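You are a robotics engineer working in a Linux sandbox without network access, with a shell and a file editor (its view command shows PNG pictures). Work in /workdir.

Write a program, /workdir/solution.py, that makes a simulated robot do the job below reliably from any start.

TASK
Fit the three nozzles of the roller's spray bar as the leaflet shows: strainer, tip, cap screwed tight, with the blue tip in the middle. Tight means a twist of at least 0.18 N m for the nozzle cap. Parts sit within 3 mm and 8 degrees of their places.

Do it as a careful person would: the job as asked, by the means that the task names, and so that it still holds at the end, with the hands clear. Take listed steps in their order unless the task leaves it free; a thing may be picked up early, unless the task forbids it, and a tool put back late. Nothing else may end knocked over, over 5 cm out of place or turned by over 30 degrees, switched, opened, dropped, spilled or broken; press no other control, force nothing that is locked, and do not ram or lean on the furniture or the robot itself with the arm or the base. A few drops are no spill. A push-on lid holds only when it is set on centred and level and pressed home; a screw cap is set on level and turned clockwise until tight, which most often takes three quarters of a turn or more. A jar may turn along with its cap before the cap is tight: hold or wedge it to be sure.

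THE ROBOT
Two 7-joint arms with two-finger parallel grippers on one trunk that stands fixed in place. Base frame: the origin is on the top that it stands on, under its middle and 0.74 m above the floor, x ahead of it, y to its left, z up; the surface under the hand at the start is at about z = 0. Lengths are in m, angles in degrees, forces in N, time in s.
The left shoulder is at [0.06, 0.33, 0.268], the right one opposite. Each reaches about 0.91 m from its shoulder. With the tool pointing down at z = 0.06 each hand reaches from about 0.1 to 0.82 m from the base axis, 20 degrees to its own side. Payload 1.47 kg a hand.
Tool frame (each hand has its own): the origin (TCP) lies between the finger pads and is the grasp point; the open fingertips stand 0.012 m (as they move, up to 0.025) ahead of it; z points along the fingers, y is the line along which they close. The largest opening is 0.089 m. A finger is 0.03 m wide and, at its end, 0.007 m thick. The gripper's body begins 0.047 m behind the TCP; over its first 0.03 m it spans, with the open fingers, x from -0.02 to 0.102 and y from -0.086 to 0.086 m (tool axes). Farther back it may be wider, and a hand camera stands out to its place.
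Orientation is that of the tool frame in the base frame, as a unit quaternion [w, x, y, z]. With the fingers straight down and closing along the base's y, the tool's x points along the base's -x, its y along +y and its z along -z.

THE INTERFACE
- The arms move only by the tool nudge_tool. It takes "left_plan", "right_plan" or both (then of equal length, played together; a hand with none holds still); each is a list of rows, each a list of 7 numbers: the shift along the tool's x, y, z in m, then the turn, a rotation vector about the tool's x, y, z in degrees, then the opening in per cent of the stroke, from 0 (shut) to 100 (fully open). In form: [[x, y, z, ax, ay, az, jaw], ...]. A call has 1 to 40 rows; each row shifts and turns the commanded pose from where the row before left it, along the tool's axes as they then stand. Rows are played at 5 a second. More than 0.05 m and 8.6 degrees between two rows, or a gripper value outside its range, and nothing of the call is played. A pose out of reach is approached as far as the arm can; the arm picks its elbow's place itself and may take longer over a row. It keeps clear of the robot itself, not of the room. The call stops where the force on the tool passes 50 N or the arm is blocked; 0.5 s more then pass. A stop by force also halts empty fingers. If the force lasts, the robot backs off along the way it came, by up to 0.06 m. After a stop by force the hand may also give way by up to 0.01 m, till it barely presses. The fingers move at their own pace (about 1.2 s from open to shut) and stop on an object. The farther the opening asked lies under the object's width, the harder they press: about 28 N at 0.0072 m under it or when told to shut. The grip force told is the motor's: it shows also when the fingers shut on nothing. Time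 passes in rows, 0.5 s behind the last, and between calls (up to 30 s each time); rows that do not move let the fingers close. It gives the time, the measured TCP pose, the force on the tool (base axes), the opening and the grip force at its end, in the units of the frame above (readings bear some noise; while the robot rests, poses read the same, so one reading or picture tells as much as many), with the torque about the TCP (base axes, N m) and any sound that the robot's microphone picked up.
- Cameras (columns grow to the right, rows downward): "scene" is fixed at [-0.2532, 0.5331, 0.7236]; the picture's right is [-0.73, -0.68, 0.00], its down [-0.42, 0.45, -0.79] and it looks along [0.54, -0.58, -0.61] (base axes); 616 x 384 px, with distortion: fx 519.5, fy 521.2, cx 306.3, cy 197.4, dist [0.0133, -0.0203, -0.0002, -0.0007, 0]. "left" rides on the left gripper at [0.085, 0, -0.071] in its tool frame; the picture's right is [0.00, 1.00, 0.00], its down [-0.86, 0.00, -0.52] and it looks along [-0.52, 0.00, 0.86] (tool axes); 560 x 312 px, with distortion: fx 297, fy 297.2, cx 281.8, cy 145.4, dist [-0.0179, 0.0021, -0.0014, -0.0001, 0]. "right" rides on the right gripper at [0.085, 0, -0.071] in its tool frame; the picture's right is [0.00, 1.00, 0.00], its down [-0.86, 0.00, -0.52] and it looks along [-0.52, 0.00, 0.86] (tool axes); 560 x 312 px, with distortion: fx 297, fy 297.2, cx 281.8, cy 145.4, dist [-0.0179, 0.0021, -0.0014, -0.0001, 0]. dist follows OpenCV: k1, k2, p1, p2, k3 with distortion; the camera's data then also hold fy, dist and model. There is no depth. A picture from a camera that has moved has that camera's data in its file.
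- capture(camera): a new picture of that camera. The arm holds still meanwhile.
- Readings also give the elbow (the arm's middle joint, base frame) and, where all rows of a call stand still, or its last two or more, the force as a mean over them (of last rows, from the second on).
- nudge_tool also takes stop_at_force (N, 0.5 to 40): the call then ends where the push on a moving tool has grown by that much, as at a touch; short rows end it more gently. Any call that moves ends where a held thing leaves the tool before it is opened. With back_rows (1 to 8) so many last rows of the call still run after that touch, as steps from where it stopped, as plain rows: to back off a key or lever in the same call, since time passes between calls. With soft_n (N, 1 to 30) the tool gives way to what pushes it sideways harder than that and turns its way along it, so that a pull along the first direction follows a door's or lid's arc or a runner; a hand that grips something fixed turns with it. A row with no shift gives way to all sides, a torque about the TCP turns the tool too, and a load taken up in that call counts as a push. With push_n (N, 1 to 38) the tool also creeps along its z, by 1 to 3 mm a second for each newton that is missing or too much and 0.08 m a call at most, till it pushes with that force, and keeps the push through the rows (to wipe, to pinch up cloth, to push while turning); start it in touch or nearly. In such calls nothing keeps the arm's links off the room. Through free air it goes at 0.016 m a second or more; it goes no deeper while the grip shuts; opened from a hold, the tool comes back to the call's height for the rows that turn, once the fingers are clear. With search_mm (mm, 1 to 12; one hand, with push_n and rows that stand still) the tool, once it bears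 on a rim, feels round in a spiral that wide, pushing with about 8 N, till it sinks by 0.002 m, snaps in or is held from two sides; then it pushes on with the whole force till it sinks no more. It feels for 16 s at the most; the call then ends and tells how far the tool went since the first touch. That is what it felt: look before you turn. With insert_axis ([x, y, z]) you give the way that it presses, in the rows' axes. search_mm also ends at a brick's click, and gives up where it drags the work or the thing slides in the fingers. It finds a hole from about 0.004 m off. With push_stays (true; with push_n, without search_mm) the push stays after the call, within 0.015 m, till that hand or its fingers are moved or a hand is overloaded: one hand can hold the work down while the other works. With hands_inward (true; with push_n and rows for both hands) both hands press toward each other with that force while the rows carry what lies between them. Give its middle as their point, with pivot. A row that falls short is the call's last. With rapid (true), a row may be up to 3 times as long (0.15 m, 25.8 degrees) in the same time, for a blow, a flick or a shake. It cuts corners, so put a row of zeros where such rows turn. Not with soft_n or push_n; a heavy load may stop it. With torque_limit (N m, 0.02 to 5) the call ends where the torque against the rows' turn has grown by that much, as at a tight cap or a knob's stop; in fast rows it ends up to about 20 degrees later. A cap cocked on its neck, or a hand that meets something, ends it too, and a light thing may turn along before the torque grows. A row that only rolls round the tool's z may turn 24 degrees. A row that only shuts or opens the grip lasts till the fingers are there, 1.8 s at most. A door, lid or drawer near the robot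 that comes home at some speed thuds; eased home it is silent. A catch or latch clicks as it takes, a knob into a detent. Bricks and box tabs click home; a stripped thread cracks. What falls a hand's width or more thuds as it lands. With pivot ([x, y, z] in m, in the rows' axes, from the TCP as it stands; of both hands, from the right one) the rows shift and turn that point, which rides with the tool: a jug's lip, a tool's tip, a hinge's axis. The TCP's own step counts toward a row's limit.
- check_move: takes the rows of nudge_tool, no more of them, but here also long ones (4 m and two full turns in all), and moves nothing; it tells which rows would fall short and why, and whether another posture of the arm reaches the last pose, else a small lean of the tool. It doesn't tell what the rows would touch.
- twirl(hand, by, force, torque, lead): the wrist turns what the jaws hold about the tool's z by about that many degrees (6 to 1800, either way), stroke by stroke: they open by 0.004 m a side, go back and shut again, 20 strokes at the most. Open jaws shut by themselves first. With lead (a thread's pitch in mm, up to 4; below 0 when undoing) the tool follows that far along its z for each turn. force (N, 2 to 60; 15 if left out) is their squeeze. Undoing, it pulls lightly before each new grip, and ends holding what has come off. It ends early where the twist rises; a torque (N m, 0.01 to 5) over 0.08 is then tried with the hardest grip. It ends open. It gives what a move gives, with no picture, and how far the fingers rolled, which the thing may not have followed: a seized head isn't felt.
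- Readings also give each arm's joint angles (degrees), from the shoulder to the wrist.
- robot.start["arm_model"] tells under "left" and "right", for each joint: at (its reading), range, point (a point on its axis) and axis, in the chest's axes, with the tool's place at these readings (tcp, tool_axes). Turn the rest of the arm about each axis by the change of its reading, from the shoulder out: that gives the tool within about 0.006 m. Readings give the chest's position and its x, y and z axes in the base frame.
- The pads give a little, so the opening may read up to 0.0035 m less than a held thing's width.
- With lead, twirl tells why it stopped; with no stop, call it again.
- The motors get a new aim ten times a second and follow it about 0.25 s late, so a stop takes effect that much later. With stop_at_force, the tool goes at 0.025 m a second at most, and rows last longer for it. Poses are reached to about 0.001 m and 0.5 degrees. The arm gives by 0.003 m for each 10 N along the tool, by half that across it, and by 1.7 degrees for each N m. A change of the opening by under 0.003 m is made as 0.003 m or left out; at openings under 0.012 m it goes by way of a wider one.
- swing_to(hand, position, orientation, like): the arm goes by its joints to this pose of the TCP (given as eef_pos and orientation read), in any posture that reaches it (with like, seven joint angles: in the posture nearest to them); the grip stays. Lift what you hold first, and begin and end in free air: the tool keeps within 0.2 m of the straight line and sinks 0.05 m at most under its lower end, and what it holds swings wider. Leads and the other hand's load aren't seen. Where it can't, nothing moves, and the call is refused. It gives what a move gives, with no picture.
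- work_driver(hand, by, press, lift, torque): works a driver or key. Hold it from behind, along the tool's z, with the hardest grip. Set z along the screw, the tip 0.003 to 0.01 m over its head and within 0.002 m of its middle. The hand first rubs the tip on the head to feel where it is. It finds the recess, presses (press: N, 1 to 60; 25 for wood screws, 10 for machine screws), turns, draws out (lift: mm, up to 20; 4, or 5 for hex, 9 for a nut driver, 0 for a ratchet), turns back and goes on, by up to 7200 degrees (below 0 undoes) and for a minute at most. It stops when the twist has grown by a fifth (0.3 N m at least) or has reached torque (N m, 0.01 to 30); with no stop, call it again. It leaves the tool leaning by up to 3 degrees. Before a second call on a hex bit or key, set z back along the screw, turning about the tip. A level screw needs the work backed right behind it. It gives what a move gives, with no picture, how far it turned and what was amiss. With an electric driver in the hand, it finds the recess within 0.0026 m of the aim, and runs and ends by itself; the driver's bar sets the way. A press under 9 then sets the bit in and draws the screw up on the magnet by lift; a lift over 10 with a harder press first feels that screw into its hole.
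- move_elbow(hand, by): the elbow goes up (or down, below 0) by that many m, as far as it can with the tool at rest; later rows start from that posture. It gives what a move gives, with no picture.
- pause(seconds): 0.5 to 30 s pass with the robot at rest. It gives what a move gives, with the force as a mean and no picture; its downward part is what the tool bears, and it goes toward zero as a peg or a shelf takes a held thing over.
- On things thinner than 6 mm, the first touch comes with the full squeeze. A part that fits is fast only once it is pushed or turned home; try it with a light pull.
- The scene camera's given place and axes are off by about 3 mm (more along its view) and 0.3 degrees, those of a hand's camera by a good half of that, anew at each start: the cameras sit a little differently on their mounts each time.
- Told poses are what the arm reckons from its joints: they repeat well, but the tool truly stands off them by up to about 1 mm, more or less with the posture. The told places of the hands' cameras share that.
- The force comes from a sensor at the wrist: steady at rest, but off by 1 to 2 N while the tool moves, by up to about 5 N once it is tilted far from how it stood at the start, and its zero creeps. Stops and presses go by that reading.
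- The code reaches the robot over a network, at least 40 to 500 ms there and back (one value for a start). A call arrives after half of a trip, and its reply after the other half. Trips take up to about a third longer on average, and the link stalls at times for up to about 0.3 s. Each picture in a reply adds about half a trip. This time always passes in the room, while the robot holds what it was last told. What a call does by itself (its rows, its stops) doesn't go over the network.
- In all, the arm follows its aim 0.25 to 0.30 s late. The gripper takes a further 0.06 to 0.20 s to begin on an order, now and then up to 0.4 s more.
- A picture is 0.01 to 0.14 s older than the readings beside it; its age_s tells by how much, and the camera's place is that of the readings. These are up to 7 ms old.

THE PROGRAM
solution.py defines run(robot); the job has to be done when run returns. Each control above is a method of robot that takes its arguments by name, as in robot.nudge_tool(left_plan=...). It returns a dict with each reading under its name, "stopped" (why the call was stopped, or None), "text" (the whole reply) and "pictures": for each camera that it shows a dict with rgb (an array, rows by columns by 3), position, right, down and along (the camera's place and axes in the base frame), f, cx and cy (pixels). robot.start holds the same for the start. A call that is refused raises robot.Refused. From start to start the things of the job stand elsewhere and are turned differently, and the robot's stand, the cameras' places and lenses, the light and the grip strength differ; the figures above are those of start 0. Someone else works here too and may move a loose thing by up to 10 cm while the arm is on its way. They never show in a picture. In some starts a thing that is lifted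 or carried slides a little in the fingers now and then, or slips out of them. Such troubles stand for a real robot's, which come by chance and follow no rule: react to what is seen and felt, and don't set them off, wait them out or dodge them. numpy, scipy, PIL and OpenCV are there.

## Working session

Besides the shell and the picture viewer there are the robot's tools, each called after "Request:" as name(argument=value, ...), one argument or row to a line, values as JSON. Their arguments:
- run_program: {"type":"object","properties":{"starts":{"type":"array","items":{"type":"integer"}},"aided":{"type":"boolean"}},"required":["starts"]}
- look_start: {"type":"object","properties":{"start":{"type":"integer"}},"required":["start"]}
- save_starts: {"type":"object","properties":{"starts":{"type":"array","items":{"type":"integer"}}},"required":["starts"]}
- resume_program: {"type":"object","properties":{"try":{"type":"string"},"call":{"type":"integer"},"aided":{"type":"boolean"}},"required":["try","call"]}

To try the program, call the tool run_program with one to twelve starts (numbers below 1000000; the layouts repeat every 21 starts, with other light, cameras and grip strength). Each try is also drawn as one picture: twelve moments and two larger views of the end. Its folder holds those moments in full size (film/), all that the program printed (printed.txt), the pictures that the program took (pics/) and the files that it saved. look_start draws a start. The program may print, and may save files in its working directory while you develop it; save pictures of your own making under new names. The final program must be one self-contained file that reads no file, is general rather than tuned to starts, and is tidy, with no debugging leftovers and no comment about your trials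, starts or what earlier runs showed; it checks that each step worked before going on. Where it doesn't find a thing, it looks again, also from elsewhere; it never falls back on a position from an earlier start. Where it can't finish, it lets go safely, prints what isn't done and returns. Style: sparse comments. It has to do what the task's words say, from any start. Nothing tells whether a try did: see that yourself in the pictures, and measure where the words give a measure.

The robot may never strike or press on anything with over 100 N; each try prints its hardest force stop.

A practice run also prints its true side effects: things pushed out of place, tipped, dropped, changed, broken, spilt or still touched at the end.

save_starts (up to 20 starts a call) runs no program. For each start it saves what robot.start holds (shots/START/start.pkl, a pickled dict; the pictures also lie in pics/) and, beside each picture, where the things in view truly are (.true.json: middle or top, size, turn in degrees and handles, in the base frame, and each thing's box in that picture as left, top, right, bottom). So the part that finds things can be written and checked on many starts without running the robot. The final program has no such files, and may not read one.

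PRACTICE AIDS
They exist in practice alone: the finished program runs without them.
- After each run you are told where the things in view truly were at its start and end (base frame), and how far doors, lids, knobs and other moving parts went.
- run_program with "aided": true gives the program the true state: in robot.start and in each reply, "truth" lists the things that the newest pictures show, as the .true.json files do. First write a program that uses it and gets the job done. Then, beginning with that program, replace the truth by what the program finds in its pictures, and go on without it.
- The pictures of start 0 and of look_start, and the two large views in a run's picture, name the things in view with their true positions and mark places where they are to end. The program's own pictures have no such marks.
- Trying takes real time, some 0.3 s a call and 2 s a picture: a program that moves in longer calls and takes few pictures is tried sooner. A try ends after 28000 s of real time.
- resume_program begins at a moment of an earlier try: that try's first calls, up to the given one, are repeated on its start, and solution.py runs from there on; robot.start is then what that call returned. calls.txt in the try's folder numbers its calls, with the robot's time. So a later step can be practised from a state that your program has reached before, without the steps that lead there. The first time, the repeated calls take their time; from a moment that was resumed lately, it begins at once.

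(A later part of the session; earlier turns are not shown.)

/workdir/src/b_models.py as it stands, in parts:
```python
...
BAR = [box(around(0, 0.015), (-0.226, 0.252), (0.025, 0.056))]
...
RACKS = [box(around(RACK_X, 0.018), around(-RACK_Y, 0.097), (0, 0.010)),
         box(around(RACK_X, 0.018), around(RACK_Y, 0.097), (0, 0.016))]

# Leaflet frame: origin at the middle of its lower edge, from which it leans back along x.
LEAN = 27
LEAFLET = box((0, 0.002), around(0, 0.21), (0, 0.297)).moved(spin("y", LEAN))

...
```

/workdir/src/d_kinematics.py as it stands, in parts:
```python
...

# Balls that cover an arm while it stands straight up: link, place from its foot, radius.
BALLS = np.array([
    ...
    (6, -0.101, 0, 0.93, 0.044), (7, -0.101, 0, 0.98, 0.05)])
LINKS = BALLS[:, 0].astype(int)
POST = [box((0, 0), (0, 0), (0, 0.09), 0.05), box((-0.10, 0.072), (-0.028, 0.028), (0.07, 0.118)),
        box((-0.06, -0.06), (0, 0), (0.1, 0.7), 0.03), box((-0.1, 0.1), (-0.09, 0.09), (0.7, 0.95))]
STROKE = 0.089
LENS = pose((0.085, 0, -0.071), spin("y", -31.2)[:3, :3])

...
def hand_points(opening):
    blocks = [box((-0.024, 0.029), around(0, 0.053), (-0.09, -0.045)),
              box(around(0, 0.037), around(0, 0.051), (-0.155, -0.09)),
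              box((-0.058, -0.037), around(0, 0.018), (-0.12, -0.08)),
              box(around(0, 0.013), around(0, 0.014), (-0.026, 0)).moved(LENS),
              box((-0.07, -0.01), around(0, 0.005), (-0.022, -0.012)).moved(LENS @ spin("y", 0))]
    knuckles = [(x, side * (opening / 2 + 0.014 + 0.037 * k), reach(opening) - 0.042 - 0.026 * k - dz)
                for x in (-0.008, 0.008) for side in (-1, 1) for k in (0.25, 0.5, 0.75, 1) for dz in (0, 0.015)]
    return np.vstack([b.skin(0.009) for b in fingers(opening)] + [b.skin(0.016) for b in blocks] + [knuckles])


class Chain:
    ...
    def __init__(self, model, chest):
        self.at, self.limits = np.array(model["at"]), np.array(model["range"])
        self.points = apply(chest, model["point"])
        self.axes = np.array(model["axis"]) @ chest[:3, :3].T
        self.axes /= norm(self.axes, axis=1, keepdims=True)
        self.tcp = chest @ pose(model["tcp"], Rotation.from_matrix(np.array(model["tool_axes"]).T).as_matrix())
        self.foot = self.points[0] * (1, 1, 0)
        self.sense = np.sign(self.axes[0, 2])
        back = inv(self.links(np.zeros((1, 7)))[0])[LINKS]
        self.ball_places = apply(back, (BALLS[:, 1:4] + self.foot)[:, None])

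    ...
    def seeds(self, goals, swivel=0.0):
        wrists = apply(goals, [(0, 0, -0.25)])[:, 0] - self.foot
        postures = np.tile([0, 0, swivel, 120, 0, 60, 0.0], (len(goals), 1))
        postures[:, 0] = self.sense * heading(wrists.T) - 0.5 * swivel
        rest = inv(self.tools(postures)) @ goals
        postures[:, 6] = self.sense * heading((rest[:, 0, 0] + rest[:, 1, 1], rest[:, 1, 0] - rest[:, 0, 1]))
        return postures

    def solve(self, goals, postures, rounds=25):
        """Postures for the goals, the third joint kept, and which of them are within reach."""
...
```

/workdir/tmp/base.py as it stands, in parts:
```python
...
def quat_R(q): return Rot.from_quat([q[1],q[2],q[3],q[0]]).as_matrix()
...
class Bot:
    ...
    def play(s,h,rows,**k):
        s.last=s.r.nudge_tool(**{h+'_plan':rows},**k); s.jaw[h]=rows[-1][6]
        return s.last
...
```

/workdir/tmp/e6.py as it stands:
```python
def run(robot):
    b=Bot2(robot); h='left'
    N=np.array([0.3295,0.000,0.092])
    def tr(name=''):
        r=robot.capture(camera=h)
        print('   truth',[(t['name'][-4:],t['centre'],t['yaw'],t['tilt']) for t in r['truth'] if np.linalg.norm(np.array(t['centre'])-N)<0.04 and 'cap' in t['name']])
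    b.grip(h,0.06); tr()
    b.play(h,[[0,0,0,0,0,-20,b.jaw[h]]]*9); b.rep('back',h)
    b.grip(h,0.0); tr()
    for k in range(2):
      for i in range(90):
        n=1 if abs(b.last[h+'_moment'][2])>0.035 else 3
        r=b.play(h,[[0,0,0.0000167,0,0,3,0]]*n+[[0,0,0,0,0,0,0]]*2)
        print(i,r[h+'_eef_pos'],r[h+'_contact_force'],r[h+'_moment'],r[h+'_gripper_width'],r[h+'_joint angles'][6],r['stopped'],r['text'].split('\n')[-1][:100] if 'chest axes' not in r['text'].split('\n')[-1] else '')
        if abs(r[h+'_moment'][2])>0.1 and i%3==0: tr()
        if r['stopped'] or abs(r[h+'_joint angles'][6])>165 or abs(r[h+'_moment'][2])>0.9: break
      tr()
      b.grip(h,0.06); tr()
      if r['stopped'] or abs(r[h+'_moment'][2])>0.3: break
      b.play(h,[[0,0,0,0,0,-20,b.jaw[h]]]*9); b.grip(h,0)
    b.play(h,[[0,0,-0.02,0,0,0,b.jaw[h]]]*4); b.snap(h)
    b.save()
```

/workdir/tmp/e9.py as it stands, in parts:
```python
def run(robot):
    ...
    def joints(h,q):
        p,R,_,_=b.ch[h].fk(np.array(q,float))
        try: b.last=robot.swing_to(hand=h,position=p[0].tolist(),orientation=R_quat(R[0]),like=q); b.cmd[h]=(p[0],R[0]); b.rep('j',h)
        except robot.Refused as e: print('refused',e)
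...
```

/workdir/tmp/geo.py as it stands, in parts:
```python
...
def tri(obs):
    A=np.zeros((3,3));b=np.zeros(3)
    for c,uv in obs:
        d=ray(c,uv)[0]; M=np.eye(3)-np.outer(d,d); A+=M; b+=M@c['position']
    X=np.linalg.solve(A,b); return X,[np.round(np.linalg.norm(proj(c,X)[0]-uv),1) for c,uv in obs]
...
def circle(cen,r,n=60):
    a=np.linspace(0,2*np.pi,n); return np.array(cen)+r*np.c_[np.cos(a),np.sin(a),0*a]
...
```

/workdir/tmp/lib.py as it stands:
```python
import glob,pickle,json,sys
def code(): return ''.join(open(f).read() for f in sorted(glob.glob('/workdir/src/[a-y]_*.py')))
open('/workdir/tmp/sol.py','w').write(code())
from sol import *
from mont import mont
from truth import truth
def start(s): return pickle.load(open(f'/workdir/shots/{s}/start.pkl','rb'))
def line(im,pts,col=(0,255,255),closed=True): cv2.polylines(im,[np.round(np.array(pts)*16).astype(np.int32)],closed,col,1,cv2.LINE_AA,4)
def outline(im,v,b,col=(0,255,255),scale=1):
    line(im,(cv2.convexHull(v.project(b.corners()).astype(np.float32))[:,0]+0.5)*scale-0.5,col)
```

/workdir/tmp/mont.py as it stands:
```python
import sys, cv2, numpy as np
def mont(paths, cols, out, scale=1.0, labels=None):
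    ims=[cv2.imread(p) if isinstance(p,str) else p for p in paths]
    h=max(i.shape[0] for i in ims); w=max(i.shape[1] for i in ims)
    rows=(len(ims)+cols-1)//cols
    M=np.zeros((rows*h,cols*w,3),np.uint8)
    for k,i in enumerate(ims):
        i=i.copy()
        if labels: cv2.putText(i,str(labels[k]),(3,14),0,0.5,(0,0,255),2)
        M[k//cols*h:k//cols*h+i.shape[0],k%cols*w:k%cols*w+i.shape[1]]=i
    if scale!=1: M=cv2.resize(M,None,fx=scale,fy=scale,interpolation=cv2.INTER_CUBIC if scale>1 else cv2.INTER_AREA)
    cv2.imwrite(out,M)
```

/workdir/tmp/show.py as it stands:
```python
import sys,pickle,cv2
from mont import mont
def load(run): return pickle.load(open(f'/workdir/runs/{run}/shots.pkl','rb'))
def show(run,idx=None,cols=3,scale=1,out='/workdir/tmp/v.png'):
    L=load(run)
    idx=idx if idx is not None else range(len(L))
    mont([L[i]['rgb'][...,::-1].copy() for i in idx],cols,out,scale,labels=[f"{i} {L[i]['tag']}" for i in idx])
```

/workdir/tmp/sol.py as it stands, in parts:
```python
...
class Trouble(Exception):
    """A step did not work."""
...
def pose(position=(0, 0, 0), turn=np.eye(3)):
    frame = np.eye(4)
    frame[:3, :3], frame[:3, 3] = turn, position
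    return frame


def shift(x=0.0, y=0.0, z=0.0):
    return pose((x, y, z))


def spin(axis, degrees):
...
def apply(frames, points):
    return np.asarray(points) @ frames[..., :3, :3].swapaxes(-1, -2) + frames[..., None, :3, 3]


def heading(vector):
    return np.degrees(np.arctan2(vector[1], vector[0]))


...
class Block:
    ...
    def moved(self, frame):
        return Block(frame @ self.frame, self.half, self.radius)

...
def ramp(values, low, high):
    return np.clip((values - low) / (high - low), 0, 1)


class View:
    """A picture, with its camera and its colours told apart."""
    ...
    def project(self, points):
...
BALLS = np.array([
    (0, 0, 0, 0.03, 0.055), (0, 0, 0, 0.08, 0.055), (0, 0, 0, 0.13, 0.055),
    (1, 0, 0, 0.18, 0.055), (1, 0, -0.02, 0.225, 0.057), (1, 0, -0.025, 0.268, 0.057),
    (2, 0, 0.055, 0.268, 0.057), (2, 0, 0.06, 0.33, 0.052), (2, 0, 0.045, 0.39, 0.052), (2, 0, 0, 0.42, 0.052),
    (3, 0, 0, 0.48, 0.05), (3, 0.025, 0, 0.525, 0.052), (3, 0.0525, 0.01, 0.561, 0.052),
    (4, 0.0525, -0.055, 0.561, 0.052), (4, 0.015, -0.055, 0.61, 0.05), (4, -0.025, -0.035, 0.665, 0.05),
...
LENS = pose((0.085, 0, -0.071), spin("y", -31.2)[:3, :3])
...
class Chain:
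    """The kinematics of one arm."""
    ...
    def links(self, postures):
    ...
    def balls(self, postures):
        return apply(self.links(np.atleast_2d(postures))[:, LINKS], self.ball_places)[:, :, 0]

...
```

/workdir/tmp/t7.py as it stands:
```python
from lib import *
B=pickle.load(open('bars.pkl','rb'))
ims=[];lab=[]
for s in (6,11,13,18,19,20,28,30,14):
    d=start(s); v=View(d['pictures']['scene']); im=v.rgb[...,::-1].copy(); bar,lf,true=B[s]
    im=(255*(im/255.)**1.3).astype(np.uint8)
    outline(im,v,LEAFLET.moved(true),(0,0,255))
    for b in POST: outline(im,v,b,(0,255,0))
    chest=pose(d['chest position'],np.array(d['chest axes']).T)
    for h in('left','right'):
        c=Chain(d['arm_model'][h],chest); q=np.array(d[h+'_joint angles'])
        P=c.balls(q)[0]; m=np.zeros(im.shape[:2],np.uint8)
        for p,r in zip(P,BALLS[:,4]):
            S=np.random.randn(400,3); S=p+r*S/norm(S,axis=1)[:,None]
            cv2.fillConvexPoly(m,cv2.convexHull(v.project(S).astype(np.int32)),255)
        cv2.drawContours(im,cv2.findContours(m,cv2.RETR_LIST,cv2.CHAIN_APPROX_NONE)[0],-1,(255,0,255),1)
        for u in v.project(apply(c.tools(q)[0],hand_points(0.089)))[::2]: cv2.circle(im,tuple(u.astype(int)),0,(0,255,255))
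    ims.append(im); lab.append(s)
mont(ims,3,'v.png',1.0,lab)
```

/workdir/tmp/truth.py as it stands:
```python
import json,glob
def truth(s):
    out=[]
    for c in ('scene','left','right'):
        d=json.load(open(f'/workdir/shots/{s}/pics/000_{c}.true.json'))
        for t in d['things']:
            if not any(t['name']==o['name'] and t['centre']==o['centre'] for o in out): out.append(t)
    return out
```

Request:
run_program(
  starts=[0],
)

```text
start 0: the program ran to its end; ended at 57 s after 36 calls; force stops 0; side effects: none; picture: runs/015_start0/film.png
truly, at the start (base frame, m): nozzle strainer middle [0.256, 0.1, 0.016], turned -150.0 degrees; red spray tip middle [0.071, -0.175, 0.011], turned -18.0 degrees; nozzle strainer middle [0.222, -0.09, 0.016], turned -124.0 degrees; blue spray tip middle [0.231, 0.029, 0.011], turned 2.0 degrees; nozzle strainer middle [0.099, 0.126, 0.016], turned -104.0 degrees; red spray tip middle [0.378, -0.306, 0.011], turned -60.0 degrees; nozzle cap middle [0.383, 0.049, 0.009], turned -75.0 degrees; nozzle cap middle [0.289, -0.013, 0.009], turned 100.0 degrees; nozzle cap middle [0.158, -0.085, 0.009], turned 57.0 degrees; spray bar leaflet middle [0.551, 0.056, 0.133], turned -93.0 degrees; hose clips box middle [0.665, 0.47, 0.045], turned -84.0 degrees
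truly, at the end (base frame, m): nozzle strainer middle [0.256, 0.1, 0.016], turned -150.0 degrees; red spray tip middle [0.071, -0.175, 0.011], turned -18.0 degrees; nozzle strainer middle [0.222, -0.09, 0.016], turned -124.0 degrees; blue spray tip middle [0.231, 0.029, 0.011], turned 2.0 degrees; nozzle strainer middle [0.099, 0.126, 0.016], turned -104.0 degrees; red spray tip middle [0.378, -0.306, 0.011], turned -60.0 degrees; nozzle cap middle [0.289, -0.013, 0.009], turned 100.0 degrees; nozzle cap middle [0.158, -0.085, 0.009], turned 57.0 degrees
 2.7, -0.4] M [0.3, -0.42, -0.39] w 0.0889 0.1 [24.1, -10.1, 2.8, 30.1, 5.1, 19.9, -2.2]  
j left [-0.0129  0.2041  1.152 ] err [-0.2  0.8 -0. ] deg 0.22 t 22.8 F [3.8, 1.4, 1.2] M [0.26, -0.5, -0.26] w 0.0889 0.0 [115.5, -10.4, 2.1, 30.8, 3.7, 19.4, -1.5]  
j left [0.1329 0.4559 1.152 ] err [-0.1  0.4  0.1] deg 0.19 t 27.3 F [3.2, 2.9, 0.0] M [0.33, -0.36, 0.11] w 0.0889 0.2 [-56.9, -9.7, -1.4, 29.5, -2.9, 20.1, 1.1]  
j right [ 0.2056 -0.3301  1.1519] err [-0.7  0.5  0.1] deg 0.28 t 30.3 F [0.3, -0.6, 0.3] M [-0.07, -0.06, 0.04] w 0.0889 0.0 [0.3, -9.7, -0.1, 29.4, -0.4, 20.5, 0.0]  
like [ 14.7 -26.2   0.  131.9  56.   94.5  68.6] [0.]
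swing left [0.2827 0.0557 0.385 ] err [-0.4 -0.1 -0.3] deg 0.18 t 34.1 F [1.6, -0.8, 0.5] M [0.11, 0.09, -0.22] w 0.0889 0.0 [14.4, -26.2, 0.3, 131.9, 56.0, 94.5, 68.7]  
j right [ 0.1861 -0.2573  1.1519] err [-0.6 -0.1 -0. ] deg 0.15 t 35.5 F [-0.4, -0.8, 0.5] M [-0.12, 0.04, 0.02] w 0.0889 0.0 [27.1, -9.9, 1.4, 29.6, 2.1, 20.4, -0.5]  
j right [-0.0127 -0.2039  1.1519] err [-0.5 -0.5 -0.1] deg 0.16 t 38.3 F [-1.1, 0.0, 0.1] M [-0.01, 0.09, -0.14] w 0.0889 0.1 [109.7, -10.0, 4.7, 29.6, 8.6, 20.5, -3.0]  
j right [ 0.1327 -0.4561  1.1519] err [0.2 0.  0.1] deg 0.16 t 42.6 F [0.4, -0.4, 0.3] M [-0.03, -0.06, -0.01] w 0.0889 0.1 [-56.8, -9.6, -1.4, 29.3, -2.8, 20.3, 1.0]  
REFUSED left [0.28268416 0.05570029 0.78503592] [  7.  26.   0.   7.  90. 128. 141.] [0.02373209] it found no way there; nothing moved
REFUSED left [0.28268416 0.05570029 0.78503592] [  7.  26.   0.   7.  90. 128. 141.] [0.02373209] it found no way there; nothing moved
j right [ 0.1861 -0.2573  1.1519] err [-0.1  0.6 -0.1] deg 0.31 t 45.6 F [-0.2, -0.8, 0.7] M [-0.12, 0.03, 0.03] w 0.0889 0.0 [26.7, -10.5, 1.6, 31.1, 2.6, 19.1, -1.0]  
j right [-0.0127 -0.2039  1.1519] err [ 0.1 -0.  -0. ] deg 0.29 t 48.4 F [-1.2, -0.1, 0.2] M [-0.02, 0.1, -0.16] w 0.0889 0.1 [107.8, -10.5, 5.4, 30.7, 10.4, 19.6, -4.0]  
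j right [ 0.1327 -0.4561  1.1519] err [-0.3 -0.8  0.3] deg 0.21 t 52.6 F [0.5, -0.4, 0.2] M [-0.03, -0.08, -0.03] w 0.0889 0.0 [-53.4, -9.5, -3.2, 29.0, -5.2, 20.5, 1.7]  
REFUSED left [-0.1         0.44536833  0.63503592] [-105.    0.    0.   64.  -66.  166.  -74.] [2.24365139e-16] it found no way there; nothing moved
like [-109.3  -27.3    0.   143.1  -19.1  120.4  -20.1] [0.]
swing left [-0.05    0.3954  0.2852] err [-0.4 -0.2  0. ] deg 0.15 t 56.4 F [1.4, -0.2, 0.1] M [0.04, 0.11, -0.19] w 0.0889 0.0 [-110.3, -27.2, 0.9, 143.0, -19.0, 120.2, -20.5]
```

```bash
cd /workdir/tmp; cat > g4.py <<'E'
from lib import *
from show import load
L=load('015_start0'); d=start(0); chest=pose(d['chest position'])
ims=[]
def panel(c,h,link):
    v=View(c); ch=Chain(d['arm_model'][h],chest); q=np.array(c['state'][h+'_joint angles'])
    F=(ch.links(q[None])@inv(ch.links(np.zeros((1,7)))))[0,1]@pose(ch.foot)
    cam=(inv(F)@v.camera)[:3,3]; ax=1 if abs(cam[0])>abs(cam[1]) else 0
    a=np.arange(-0.16,0.16,0.001); z=np.arange(1.0,-0.02,-0.001); A,Z=np.meshgrid(a,z)
    P=np.zeros((*A.shape,3)); P[...,ax]=A; P[...,2]=Z
    uv=v.project(apply(F,P)).astype(np.float32)
    im=cv2.remap(v.rgb[...,::-1].copy(),uv[...,0],uv[...,1],cv2.INTER_CUBIC)
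    for k in range(-15,16,5):
        for j in range(0,100,5): cv2.circle(im,(160+k*10,1000-j*10),1,(0,0,255) if k==0 or j%10==0 and k==-15 else (0,255,255),-1)
    for j in range(0,100,10): cv2.putText(im,str(j),(14,1000-j*10),0,0.4,(0,0,255),1)
    for p,r in zip(apply(inv(F),ch.balls(q)[0]),BALLS[:,4]):
        k=abs(cam[1-ax])/abs(cam[1-ax]-p[1-ax]); pp=cam+(p-cam)*k
        cv2.circle(im,(int(160+pp[ax]*1e3),int(1000-pp[2]*1e3)),int(r*k*1e3),(255,0,255),1)
    cv2.putText(im,f'{h} {"xy"[ax]} cam {cam.round(2)}',(5,15),0,0.45,(0,255,0),1)
    return im
for i,h in((0,'left'),(1,'left'),(3,'left'),(4,'left'),(6,'right'),(7,'right')): ims.append(panel(L[i],h,1))
mont(ims,6,'v.png')
E
python g4.py
```

```text
(no output)
```

View /workdir/tmp/v.png

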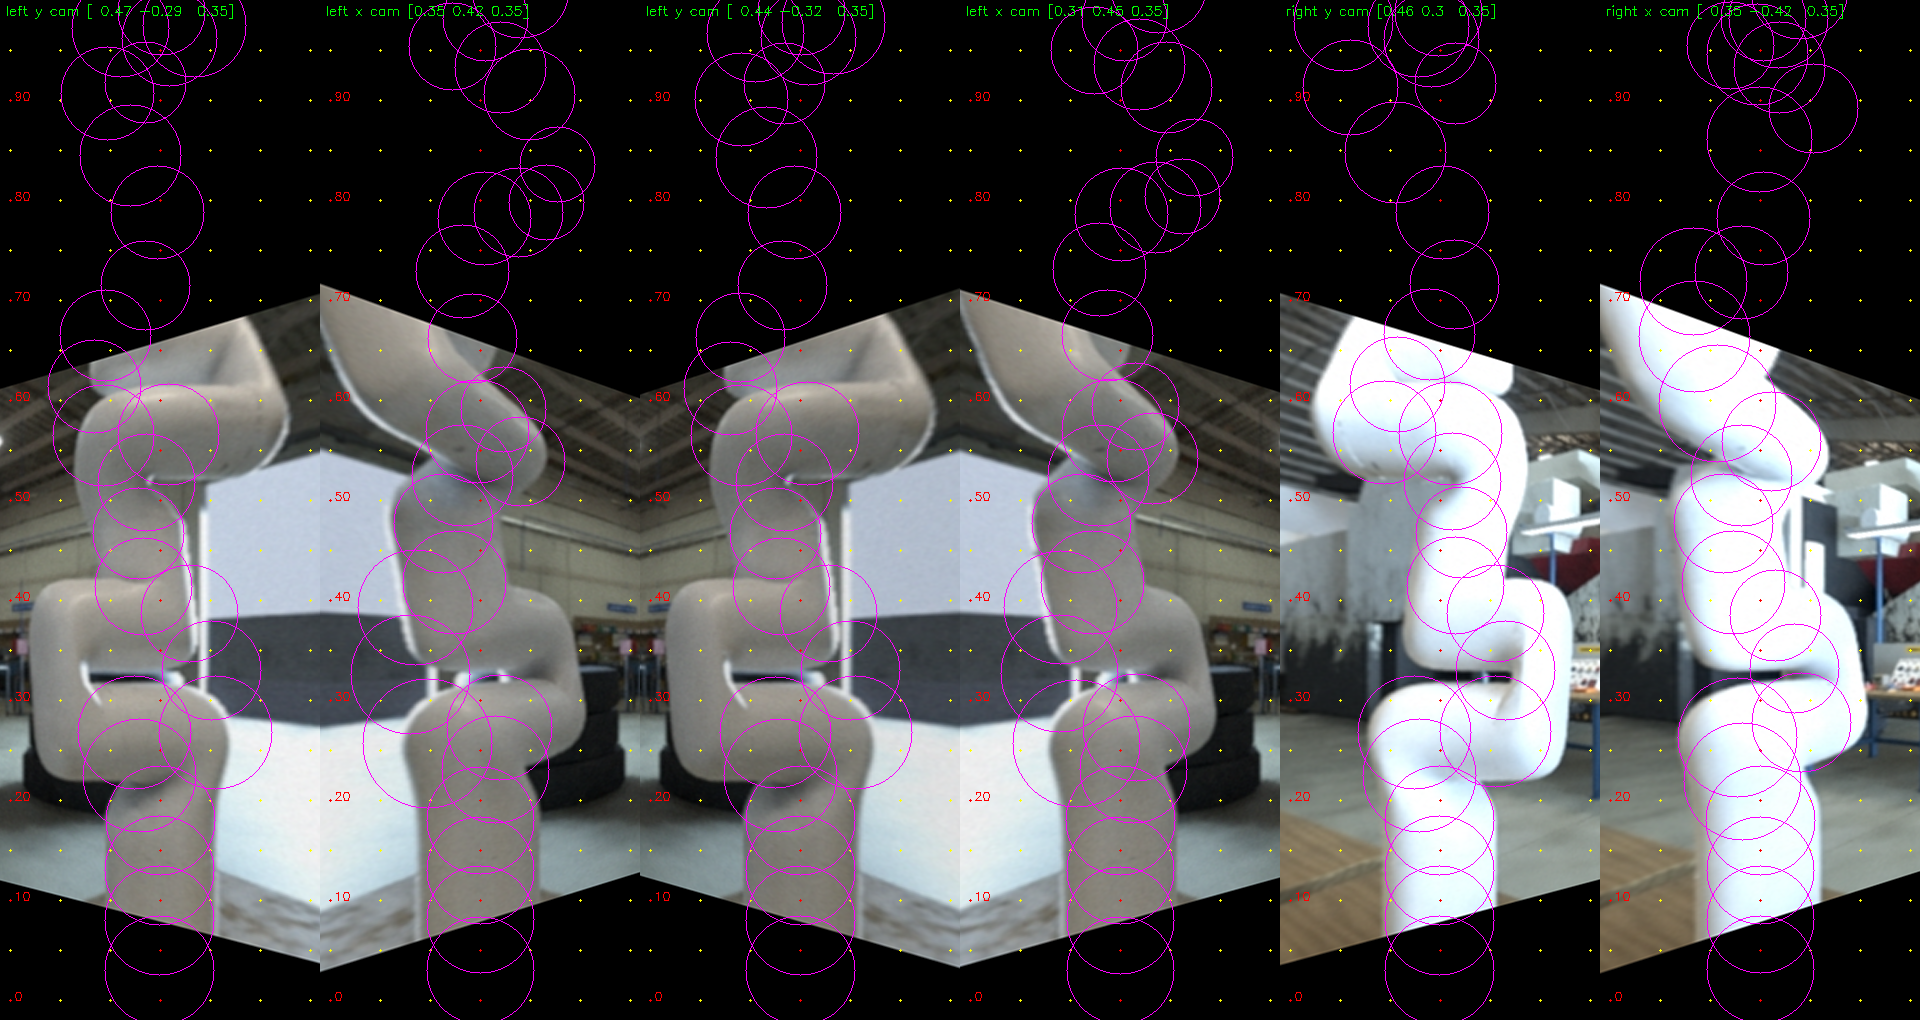

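```bash
cd /workdir/tmp; python - <<'E'
from geo import tri
import pickle
P=lambda s:pickle.load(open(f'../shots/{s}/start.pkl','rb'))['pictures']['scene']
print('collar',tri([(P(30),(427,144)),(P(14),(538,153)),(P(7),(92,262)),(P(1),(573,153))]))
print('head',tri([(P(30),(424,90)),(P(7),(84,165)),(P(28),(165,272))]))
print('foot',tri([(P(30),(355,283)),(P(14),(100,303)),(P(7),(272,343)),(P(1),(345,308))]))
E
cd ../src; python - <<'E'
import re
s=open('d_kinematics.py').read()
a=s.index('# Balls that'); b=s.index('LINKS =')
s=s[:a]+'''# Balls that cover the right arm while it stands straight up: link, place from its foot, radius.
BALLS = np.array([
    (0, 0, 0, 0.025, 0.06), (0, 0, 0, 0.075, 0.055), (0, 0, 0, 0.125, 0.055),
    (1, 0, 0, 0.175, 0.055), (1, 0, -0.012, 0.225, 0.056), (1, 0, -0.015, 0.268, 0.056),
    (2, 0, 0.03, 0.268, 0.052), (2, 0, 0.075, 0.268, 0.055), (2, 0, 0.08, 0.32, 0.048), (2, 0, 0.07, 0.372, 0.055),
    (2, 0, 0.01, 0.378, 0.052), (3, 0, 0, 0.435, 0.05), (3, 0.005, 0.008, 0.49, 0.052), (3, 0.045, 0.015, 0.555, 0.054),
    (4, 0.0525, -0.06, 0.561, 0.054), (4, 0.02, -0.072, 0.615, 0.05), (4, -0.02, -0.06, 0.665, 0.054),
    (4, -0.025, 0, 0.67, 0.05), (5, -0.025, 0, 0.73, 0.048), (5, -0.025, 0.005, 0.785, 0.048),
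    (5, -0.025, 0.045, 0.835, 0.048), (5, -0.025, 0.06, 0.9035, 0.046),
    (6, -0.025, -0.005, 0.9035, 0.048), (6, -0.063, 0, 0.905, 0.047), (6, -0.101, 0, 0.885, 0.044),
    (6, -0.101, 0, 0.93, 0.044), (7, -0.101, 0, 0.98, 0.05)])
'''+s[b:]
s=s.replace("(BALLS[:, 1:4] + self.foot)","(BALLS[:, 1:4] * (1, self.sense, 1) + self.foot)")
open('d_kinematics.py','w').write(s)
E
cd ../tmp; sed -i 's/(6,11,13,18,19,20,28,30,14)/(11,18,20,28,30,14)/; s/    for b in POST.*//' t7.py; python t7.py
```

```text
collar (array([-0.16501014,  0.0009459 ,  0.70789785]), [np.float64(0.3), np.float64(3.5), np.float64(0.3), np.float64(3.0)])
head (array([-0.12790202, -0.01538242,  0.82166256]), [np.float64(2.7), np.float64(15.2), np.float64(13.9)])
foot (array([-0.04601913,  0.13695064,  0.44292729]), [np.float64(42.2), np.float64(199.3), np.float64(144.2), np.float64(33.2)])
```

View /workdir/tmp/v.png

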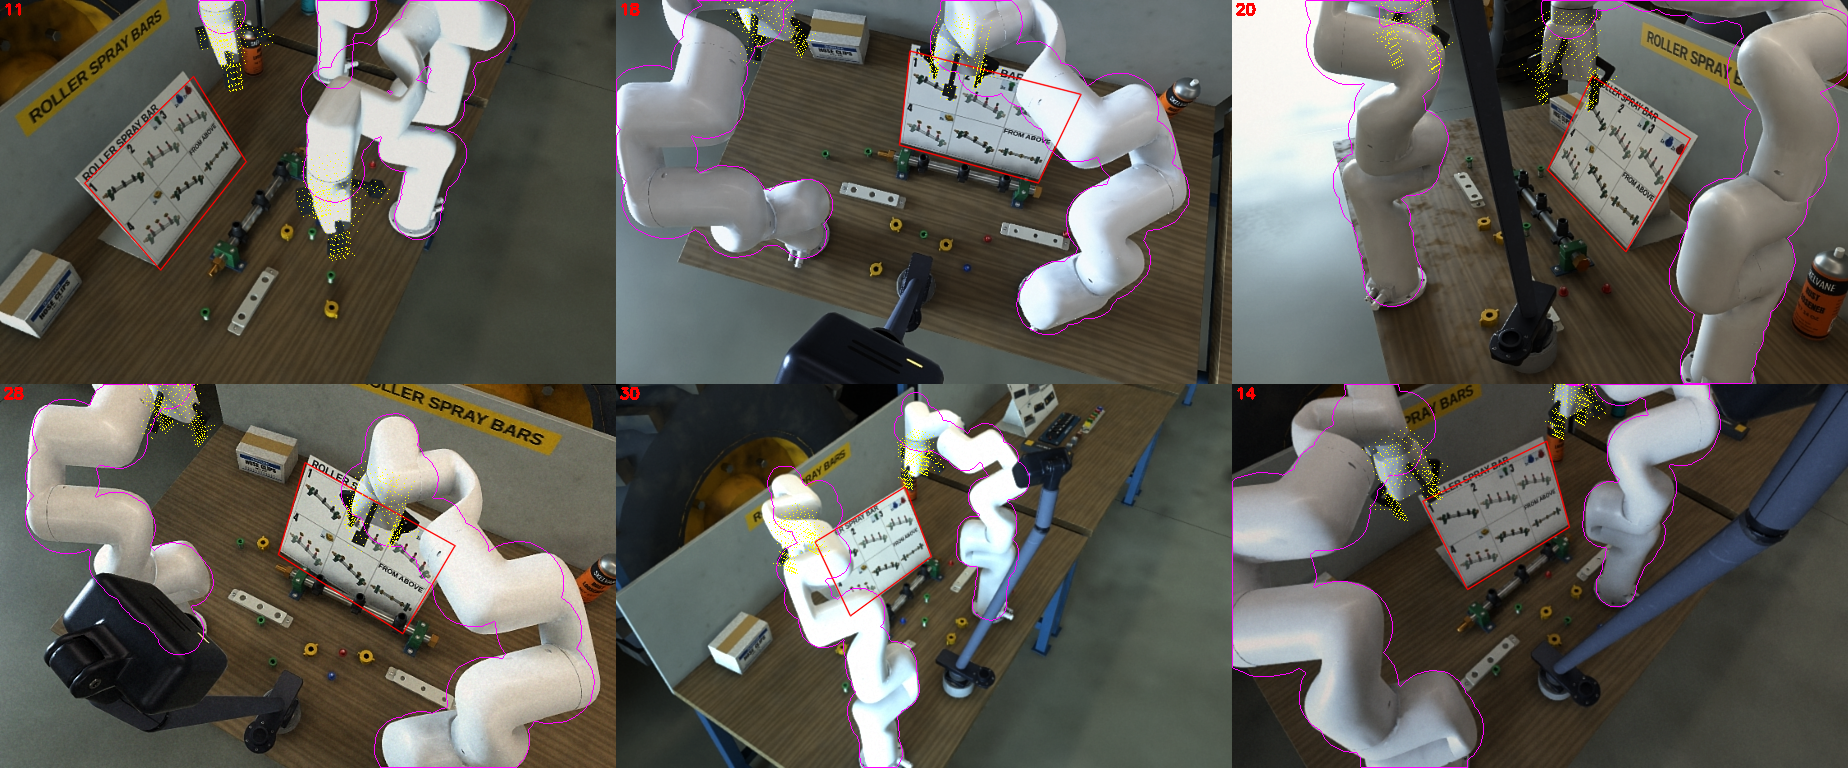

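```bash
cd /workdir/src; sed -i 's/(5, -0.025, 0.005, 0.785, 0.048)/(5, -0.025, -0.005, 0.785, 0.048)/; s/(5, -0.025, 0.045, 0.835, 0.048), (5, -0.025, 0.06, 0.9035, 0.046)/(5, -0.025, -0.045, 0.835, 0.048), (5, -0.025, -0.06, 0.9035, 0.046)/; s/(6, -0.025, -0.005, 0.9035/(6, -0.025, 0.005, 0.9035/' d_kinematics.py; sed -i 's/(0, 0.297))/(0, 0.305))/' b_models.py
cd ../tmp; python - <<'E'
from lib import *
from base import quat_R
for s in range(0,40,3):
    d=start(s); o=''
    for h in('left','right'):
        v=View(d['pictures'][h]); T=pose(d[h+'_eef_pos'],quat_R(d[h+'_orientation'])); M=inv(T)@v.camera
        o+=f" {M[:3,3].round(4)} {M[:3,2].round(3)} f{v.focal[0]:.0f} {v.rgb.shape[:2]} c{v.centre.round()}"
    print(s,o,d['chest position'],np.round(Chain(d['arm_model']['left'],pose(d['chest position'])).foot,3))
E
```

```text
0  [ 0.0843 -0.0006 -0.0708] [-0.517  0.001  0.856] f297 (312, 560) c[282. 145.] [ 0.0857 -0.0004 -0.0704] [-0.517 -0.001  0.856] f297 (312, 560) c[282. 145.] [-0.0, -0.0, 0.268] [0.06 0.33 0.  ]
3  [ 0.0845 -0.0007 -0.0711] [-0.517 -0.001  0.856] f297 (312, 560) c[282. 145.] [ 0.086  -0.0006 -0.0709] [-0.518  0.     0.856] f297 (312, 560) c[282. 145.] [0.0001, -0.0001, 0.2681] [0.06 0.33 0.  ]
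6  [ 0.0846 -0.0011 -0.0704] [-0.517 -0.001  0.856] f297 (312, 560) c[282. 145.] [ 0.0863 -0.0005 -0.0711] [-0.516 -0.001  0.856] f297 (312, 560) c[282. 145.] [0.0, 0.0, 0.268] [0.06 0.33 0.  ]
9  [ 0.0843 -0.0007 -0.0711] [-0.515 -0.     0.857] f297 (312, 560) c[282. 145.] [ 0.0861 -0.0005 -0.0709] [-0.517 -0.     0.856] f297 (312, 560) c[282. 145.] [-0.0001, 0.0001, 0.2679] [0.06 0.33 0.  ]
12  [ 0.0848  0.0007 -0.0711] [-0.517 -0.     0.856] f297 (312, 560) c[282. 145.] [ 0.084  -0.0007 -0.0705] [-0.518  0.001  0.855] f297 (312, 560) c[282. 145.] [0.0001, 0.0, 0.2681] [0.06 0.33 0.  ]
15  [ 0.0858  0.0001 -0.0708] [-0.518 -0.001  0.855] f297 (312, 560) c[282. 145.] [ 0.0848  0.001  -0.0708] [-0.517 -0.001  0.856] f297 (312, 560) c[282. 145.] [0.0001, 0.0001, 0.2681] [0.06 0.33 0.  ]
18  [ 0.0856  0.0008 -0.0708] [-0.518  0.001  0.856] f297 (312, 560) c[282. 145.] [ 0.0841  0.0006 -0.0708] [-0.517  0.     0.856] f297 (312, 560) c[282. 145.] [-0.0001, -0.0001, 0.2682] [0.06 0.33 0.  ]
21  [ 0.0857  0.0002 -0.0708] [-0.517  0.     0.856] f297 (312, 560) c[282. 145.] [ 0.0847  0.0008 -0.0706] [-0.517 -0.001  0.856] f297 (312, 560) c[282. 145.] [0.0003, -0.0, 0.268] [0.06 0.33 0.  ]
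24  [ 0.0848  0.0009 -0.0709] [-0.517  0.001  0.856] f297 (312, 560) c[282. 145.] [ 0.0842  0.0001 -0.0709] [-0.517  0.002  0.856] f297 (312, 560) c[282. 145.] [-0.0001, -0.0, 0.2681] [0.06 0.33 0.  ]
27  [ 0.085   0.0011 -0.0712] [-0.517 -0.     0.856] f297 (312, 560) c[282. 145.] [ 0.0841 -0.0006 -0.0705] [-0.516  0.     0.856] f297 (312, 560) c[282. 145.] [-0.0, 0.0, 0.2681] [0.06 0.33 0.  ]
30  [ 0.0863  0.0003 -0.0713] [-0.517  0.001  0.856] f297 (312, 560) c[282. 145.] [ 0.0844  0.0012 -0.0708] [-0.518  0.001  0.855] f297 (312, 560) c[282. 145.] [-0.0, 0.0001, 0.2681] [0.06 0.33 0.  ]
33  [ 0.0855  0.0009 -0.0711] [-0.516 -0.     0.857] f297 (312, 560) c[282. 145.] [ 0.084   0.0003 -0.0709] [-0.516  0.001  0.857] f297 (312, 560) c[282. 145.] [0.0, 0.0001, 0.2679] [0.06 0.33 0.  ]
36  [ 0.0859  0.0001 -0.0709] [-0.515 -0.001  0.857] f297 (312, 560) c[282. 145.] [ 0.0847  0.0008 -0.0706] [-0.516 -0.     0.857] f297 (312, 560) c[282. 145.] [0.0, 0.0, 0.2679] [0.06 0.33 0.  ]
39  [ 0.0851  0.0009 -0.0709] [-0.517 -0.     0.856] f297 (312, 560) c[282. 145.] [ 0.0843  0.0001 -0.0709] [-0.517  0.002  0.856] f297 (312, 560) c[282. 145.] [-0.0002, -0.0001, 0.2678] [0.06 0.33 0.  ]
```

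```bash
cd /workdir/tmp; python - <<'E'
from lib import *
from base import quat_R
from show import load
for r in ('006_start0','009_start0'):
  for c in load(r):
    h=c['cam']; d=c['state']
    if h=='scene' or h+'_eef_pos' not in d: continue
    v=View(c); T=pose(d[h+'_eef_pos'],quat_R(d[h+'_orientation'])); M=inv(T)@v.camera
    e=M[:3,3]-LENS[:3,3]
    print(h,(e*1e3).round(1),(T[:3,:3]@e*1e3).round(1),round(heading(T[:,0])),c.get('age_s'),end=' | ')
  print()
E
```

```text
right [-0.6  0.4  0.4] [-0.5 -0.5 -0.4] 10 0.118 | right [-0.9  0.5  0.3] [-0.8 -0.6 -0. ] 10 0.108 | right [-0.7  0.3  0.6] [-0.8 -0.5 -0.1] 10 0.127 | right [-0.8  0.4  1. ] [-1.2 -0.6 -0. ] 10 0.11 | right [ 0.5 -0.5  0.3] [-0.7 -0.3 -0.2] 160 0.096 | right [-0.1 -0.3  0.4] [-0.2 -0.1 -0.4] 120 0.123 | right [ 0.  -0.3  0.2] [-0.3  0.1 -0.2] 80 0.113 | right [-0.9 -0.1  0.3] [-0.7 -0.5 -0.5] 40 0.12 | right [-0.5  0.5  0.2] [-0.5 -0.5 -0.2] 0 0.127 | right [-0.3  1.1 -0.3] [-1.  -0.6  0.2] -40 0.107 | right [0.7 0.8 0.3] [-0.7 -0.9 -0.2] -80 0.124 | right [ 0.7 -0.6  0.2] [-0.7 -0.6 -0.2] 180 0.123 | right [ 0.5 -0.2  0.1] [-0.5 -0.2 -0.2] -180 0.113 | right [ 0.5 -0.6  0.3] [-0.5 -0.6 -0.4] -180 0.117 | right [-0.6  0.1  0.2] [-0.6 -0.  -0.1] -10 0.107 | right [-0.4  0.8  0.9] [-1.  -0.6 -0.4] -10 0.117 | right [0.1 0.8 0.8] [-0.7 -0.4 -0.8] -60 0.108 | right [0.2 0.7 0.8] [-0.6 -0.4 -0.9] -60 0.106 | 
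left [-0.2  0.7  0.4] [ 0.5 -0.5 -0.4] 63 0.104 | left [0.  0.7 0.1] [ 0.6 -0.3 -0.1] 63 0.13 | left [-0.1  0.6  0.1] [ 0.5 -0.4 -0.1] 63 0.099 | left [-0.   0.8  0.2] [ 0.7 -0.4 -0.2] 63 0.113 | left [-0.4  0.4  0.1] [ 0.6 -0.2 -0.1] 115 0.127 | right [0.1 1.  0.5] [-1.  -0.2 -0.4] -70 0.105 | left [-0.7  0.2 -0.1] [ 0.5 -0.6  0.1] 115 0.106 | right [0.2 1.1 0.2] [-1.1 -0.4 -0.3] -70 0.098 | left [-0.7  0.4  0.1] [ 0.7 -0.5 -0.1] 115 0.129 | right [0.1 1.1 0.3] [-1.1 -0.3 -0.3] -70 0.097 | left [-0.6  0.1  0.3] [ 0.5 -0.3 -0.3] 145 0.097 | right [0.2 1.1 0.2] [-1.1 -0.4 -0.3] -70 0.099 | 
```

```bash
cd /workdir/src; python - <<'E'
s=open('d_kinematics.py').read()
a=s.index('POST = '); b=s.index('STROKE =')
s=s[:a]+'''POST = [box((0, 0), (0, 0), (0, 0.09), 0.05), box((-0.10, 0.072), (-0.028, 0.028), (0.07, 0.118)),
        box((0, 0), (0, 0), (0, 0.85), 0.024).moved(shift(-0.01, 0, 0.1) @ spin("y", -14.5)),
        box((-0.24, -0.03), (-0.09, 0.09), (0.72, 1.05))]
'''+s[b:]
s=s.replace(".moved(LENS @ spin(\"y\", 0))",".moved(LENS)")
open('d_kinematics.py','w').write(s)
s=open('b_models.py').read()
s=s.replace('''
# Leaflet frame''','''# The wall, the stores along it and the benches to either side.
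KEEP_OUT = [box((0.44, 2), (-2, 2), (0, 2)), box((0.26, 2), (-2, 2), (0, 0.24)),
            box((-0.4, 2), (-2, -0.85), (0, 0.35)), box((-0.4, 2), (0.85, 2), (0, 0.35))]

# Leaflet frame''')
open('b_models.py','w').write(s)
E
cat > e_arm.py <<'E'


# ---------------------------------------------------------------- moving

@dataclass
class Room:
    """What is known to stand on the bench."""
    bar: np.ndarray = None
    leaflet: np.ndarray = None
    loose: list = field(default_factory=list)
    fitted: list = field(default_factory=lambda: [[], [], []])

    def blocks(self, but=()):
        if self.bar is None:
            return POST
        parts = [part for part in self.loose + sum(self.fitted, []) if part not in but]
        fixed = [block.moved(self.bar) for block in BAR + RACKS + KEEP_OUT]
        return POST + fixed + [LEAFLET.moved(self.leaflet)] + [part.block() for part in parts]

    def distance(self, points, but=(), care=0.05):
        """For clouds of points, how far each point is from the nearest thing, up to a limit."""
        least = np.minimum(points[..., 2] + 0.002, care)
        middles = points.mean(1)
        spreads = norm(points - middles[:, None], axis=2).max(1)
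        for block in self.blocks(but):
            near = block.distance(middles) < spreads + care
            if near.any():
                least[near] = np.minimum(least[near], block.distance(points[near]))
        return least


def between(points, balls, radii):
    squares = (points ** 2).sum(-1)[..., None] + (balls ** 2).sum(-1)[..., None, :] - 2 * points @ balls.swapaxes(-1, -2)
    return np.sqrt(squares.clip(0)) - radii


class Arm:
    """One arm: its readings, its camera and its moves."""

    def __init__(self, robot, name, readings, room):
        self.robot, self.name, self.readings, self.room = robot, name, readings, room
        chest = pose(readings["chest position"], np.array(readings["chest axes"]).T)
        self.chain = Chain(robot.start["arm_model"][name], chest)
        self.mount = (inv(self.tool) @ View(robot.start["pictures"][name]).camera)[:3, 3]
        self.calibrated = False
        self.jaws = STROKE
        self.load = None
        self.other = None
        self.rest = self.joints

    def reading(self, key):
        return np.array(self.readings[f"{self.name}_{key}"])

    @property
    def tool(self):
        return pose(self.reading("eef_pos"), Rotation.from_quat(np.roll(self.reading("orientation"), -1)).as_matrix())

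    @property
    def joints(self):
        return self.reading("joint angles")

    @property
    def opening(self):
        return round(float(self.reading("gripper_width").clip(0, STROKE)), 3)

    def call(self, control, **arguments):
        try:
            reply = getattr(self.robot, control)(**arguments)
        except self.robot.Refused as refusal:
            raise Trouble(f"{control} was refused: {refusal}") from None
        self.readings.update(reply)
        return reply["stopped"]

    def look(self):
        self.call("pause", seconds=0.5)
        view = View(self.robot.capture(camera=self.name)["pictures"][self.name])
        view.tool, view.opening = self.tool, self.opening
        view.camera[:3, 3] = apply(self.tool, [self.mount])[0]
        return view

    def rows(self, goal, pace=0.03, turn=8.0):
        step = inv(self.tool) @ goal
        rotation = Rotation.from_matrix(step[:3, :3]).as_rotvec(degrees=True)
        count = int(np.clip(np.ceil(max(norm(step[:3, 3]) / pace, norm(rotation) / turn)), 1, 38))
        shifts = Rotation.from_rotvec(-np.arange(count)[:, None] * rotation / count, degrees=True).apply(step[:3, 3])
        return [[*(part / count), *(rotation / count), 100 * self.jaws / STROKE] for part in shifts]

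    def still(self, count=1):
        return [[0, 0, 0, 0, 0, 0, 100 * self.jaws / STROKE]] * count

    def play(self, rows, **options):
        return self.call("nudge_tool", **{f"{self.name}_plan": np.array(rows, float).tolist()}, **options)

    def set_jaws(self, opening):
        self.jaws = float(np.clip(opening, 0, STROKE))
        self.play(self.still())

    def expect(self, goal, stopped):
        distance, angle = gap(self.tool, goal)
        if stopped or distance > 0.005 or angle > 2:
            raise Trouble(f"the {self.name} hand did not get to its place: {stopped or 'it fell short'}")

    def glide(self, goal, pace=0.03, turn=8.0):
        """Go straight to a pose through free air."""
        self.expect(goal, self.play(self.rows(goal, pace, turn)))

    def settle(self, goal):
        """Take out what is left of the way to a pose."""
        for _ in range(3):
            distance, angle = gap(self.tool, goal)
            if distance < 0.0005 and angle < 0.6:
                return
            self.glide(goal)

    def clearance(self, postures, opening, load=None, but=()):
        """How near the arm comes to the room, to the other arm at rest and to itself."""
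        points = hand_points(opening) if load is None else np.vstack([hand_points(opening), load.points()])
        hand = apply(self.chain.tools(postures), points)
        balls, radii = self.chain.balls(postures), BALLS[:, 4]
        outer, trunk, wrist = LINKS >= 3, LINKS <= 2, LINKS >= 5
        other = self.other.chain
        others = np.vstack([other.balls(self.other.rest)[0], apply(other.tools(self.other.rest)[0], HAND_BALLS[:, :3])])
        other_radii = np.concatenate([radii, HAND_BALLS[:, 3]])
        gaps = [self.room.distance(hand, but),
                self.room.distance(balls[:, outer], but, 0.12) - radii[outer],
                between(hand[:, ::3], others, other_radii).min(2) - 0.005,
                between(balls, others, other_radii).min(2) - radii - 0.005,
                between(hand[:, ::3], balls[:, trunk], radii[trunk]).min(2) - 0.005,
                between(balls[:, wrist], balls[:, trunk], radii[trunk]).min(2) - radii[wrist] + 0.005]
        return np.hstack(gaps).min(1)

    def rate(self, paths, opening, load=None, but=(), swivel=0.0):
        """For paths of poses, the first of them in free air: the posture to begin in, and a cost."""
        paths = np.asarray(paths)
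        costs = np.zeros(len(paths))
        first = postures = self.chain.seeds(paths[:, 0], swivel)
        for index in range(paths.shape[1]):
            live = np.flatnonzero(np.isfinite(costs))
            if not len(live):
                break
            before, postures = postures, postures.copy()
            postures[live], reached = self.chain.solve(paths[live, index], before[live])
            costs[live[~reached]] = np.inf
            live = live[reached]
            if index == 0:
                first = postures
            if len(live):
                spare = self.clearance(postures[live], opening, load, but) - (0.003 if index else 0.012)
                strain = ramp(abs(postures[live, 6]), 110, 170) + ramp(abs(postures[live, 4]), 80, 150)
                strain += ramp(postures[live, 3], 168, 176) + ramp(postures[live, 3], 45, 15)
                costs[live] += np.where(spare < 0, np.inf, ramp(spare, 0.015, 0) ** 2 + 0.5 * strain)
        effort = abs(first - self.joints).max(1) / 400
        return first, costs + effort + abs(swivel) / 40

    def free(self, start, end, need):
        postures = np.linspace(start, end, int(abs(end - start).max() / 2) + 4)
        tcp = self.chain.tools(postures)[:, :3, 3]
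        return (self.clearance(postures, self.opening, self.load) >= need(tcp)).all()

    def route(self, start, end):
        """Postures that lead round everything from one posture to another."""
        ends = np.array([start, end])
        tools = self.chain.tools(ends)
        spare = self.clearance(ends, self.opening, self.load) - 0.004

        def need(tcp):
            away = norm(tcp[:, None] - tools[:, :3, 3], axis=2)
            return (spare + 0.15 * (away - 0.02).clip(0)).min(1).clip(None, 0.025)

        nodes = list(ends)
        for posture, tool in zip(ends, tools):
            outward = (tool[:3, 3] - self.chain.foot) * (1, 1, 0)
            outward /= norm(outward)
            steps = [(0, 0, 0.06), (0, 0, 0.14), outward * 0.07 + (0, 0, 0.08), outward * -0.08 + (0, 0, 0.14)]
            postures, reached = self.chain.solve(np.array([pose(step) @ tool for step in steps]), posture)
            nodes += list(postures[reached])
        for (turn, roll), bend in product(np.linspace(start, end, 3)[:, [0, 6]], ((-25, 110, 95), (-10, 60, 110))):
            nodes.append(np.array([turn, bend[0], 0, bend[1], 0, bend[2], roll]))
        queue, done = [(0.0, [0])], set()
        while queue:
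            cost, way = heapq.heappop(queue)
            if way[-1] in done or len(way) > 1 and not self.free(nodes[way[-2]], nodes[way[-1]], need):
                continue
            if way[-1] == 1:
                return [nodes[index] for index in way]
            done.add(way[-1])
            for index in set(range(len(nodes))) - done:
                heapq.heappush(queue, (cost + 30 + norm(nodes[index] - nodes[way[-1]]), way + [index]))
        raise Trouble(f"there is no free way for the {self.name} arm")

    def swing(self, start, end, goal):
        """Follow a line of postures, in pieces straight enough for the robot to keep to it."""
        tcp = self.chain.tools(np.linspace(start, end, 15))[:, :3, 3]
        if norm(tcp - np.linspace(tcp[0], tcp[-1], 15), axis=1).max() > 0.14 or tcp[:, 2].min() < tcp[[0, -1], 2].min() - 0.03:
            half = (start + end) / 2
            self.swing(start, half, self.chain.tools(half)[0])
            return self.swing(half, end, goal)
        turn = np.roll(Rotation.from_matrix(goal[:3, :3]).as_quat(), 1)
        self.expect(goal, self.call("swing_to", hand=self.name, position=goal[:3, 3].tolist(),
                                    orientation=turn.tolist(), like=end.tolist()))

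    def travel(self, posture, goal=None):
        start = self.chain.solve(self.tool[None], self.joints)[0][0]
        if abs(start - posture).max() < 0.2:
            return
        way = self.route(start, posture)
        for start, end in zip(way, way[1:]):
            last = end is way[-1] and goal is not None
            self.swing(start, end, goal if last else self.chain.tools(end)[0])
E
python - <<'E'
s=open('d_kinematics.py').read()
s=s.replace("LINKS = BALLS[:, 0].astype(int)\n","LINKS = BALLS[:, 0].astype(int)\nHAND_BALLS = np.array([(0, 0, -0.11, 0.07), (0, -0.04, -0.03, 0.06), (0, 0.04, -0.03, 0.06), (0.08, 0, -0.085, 0.04)])\n")
open('d_kinematics.py','w').write(s)
E
```

```text
(no output)
```

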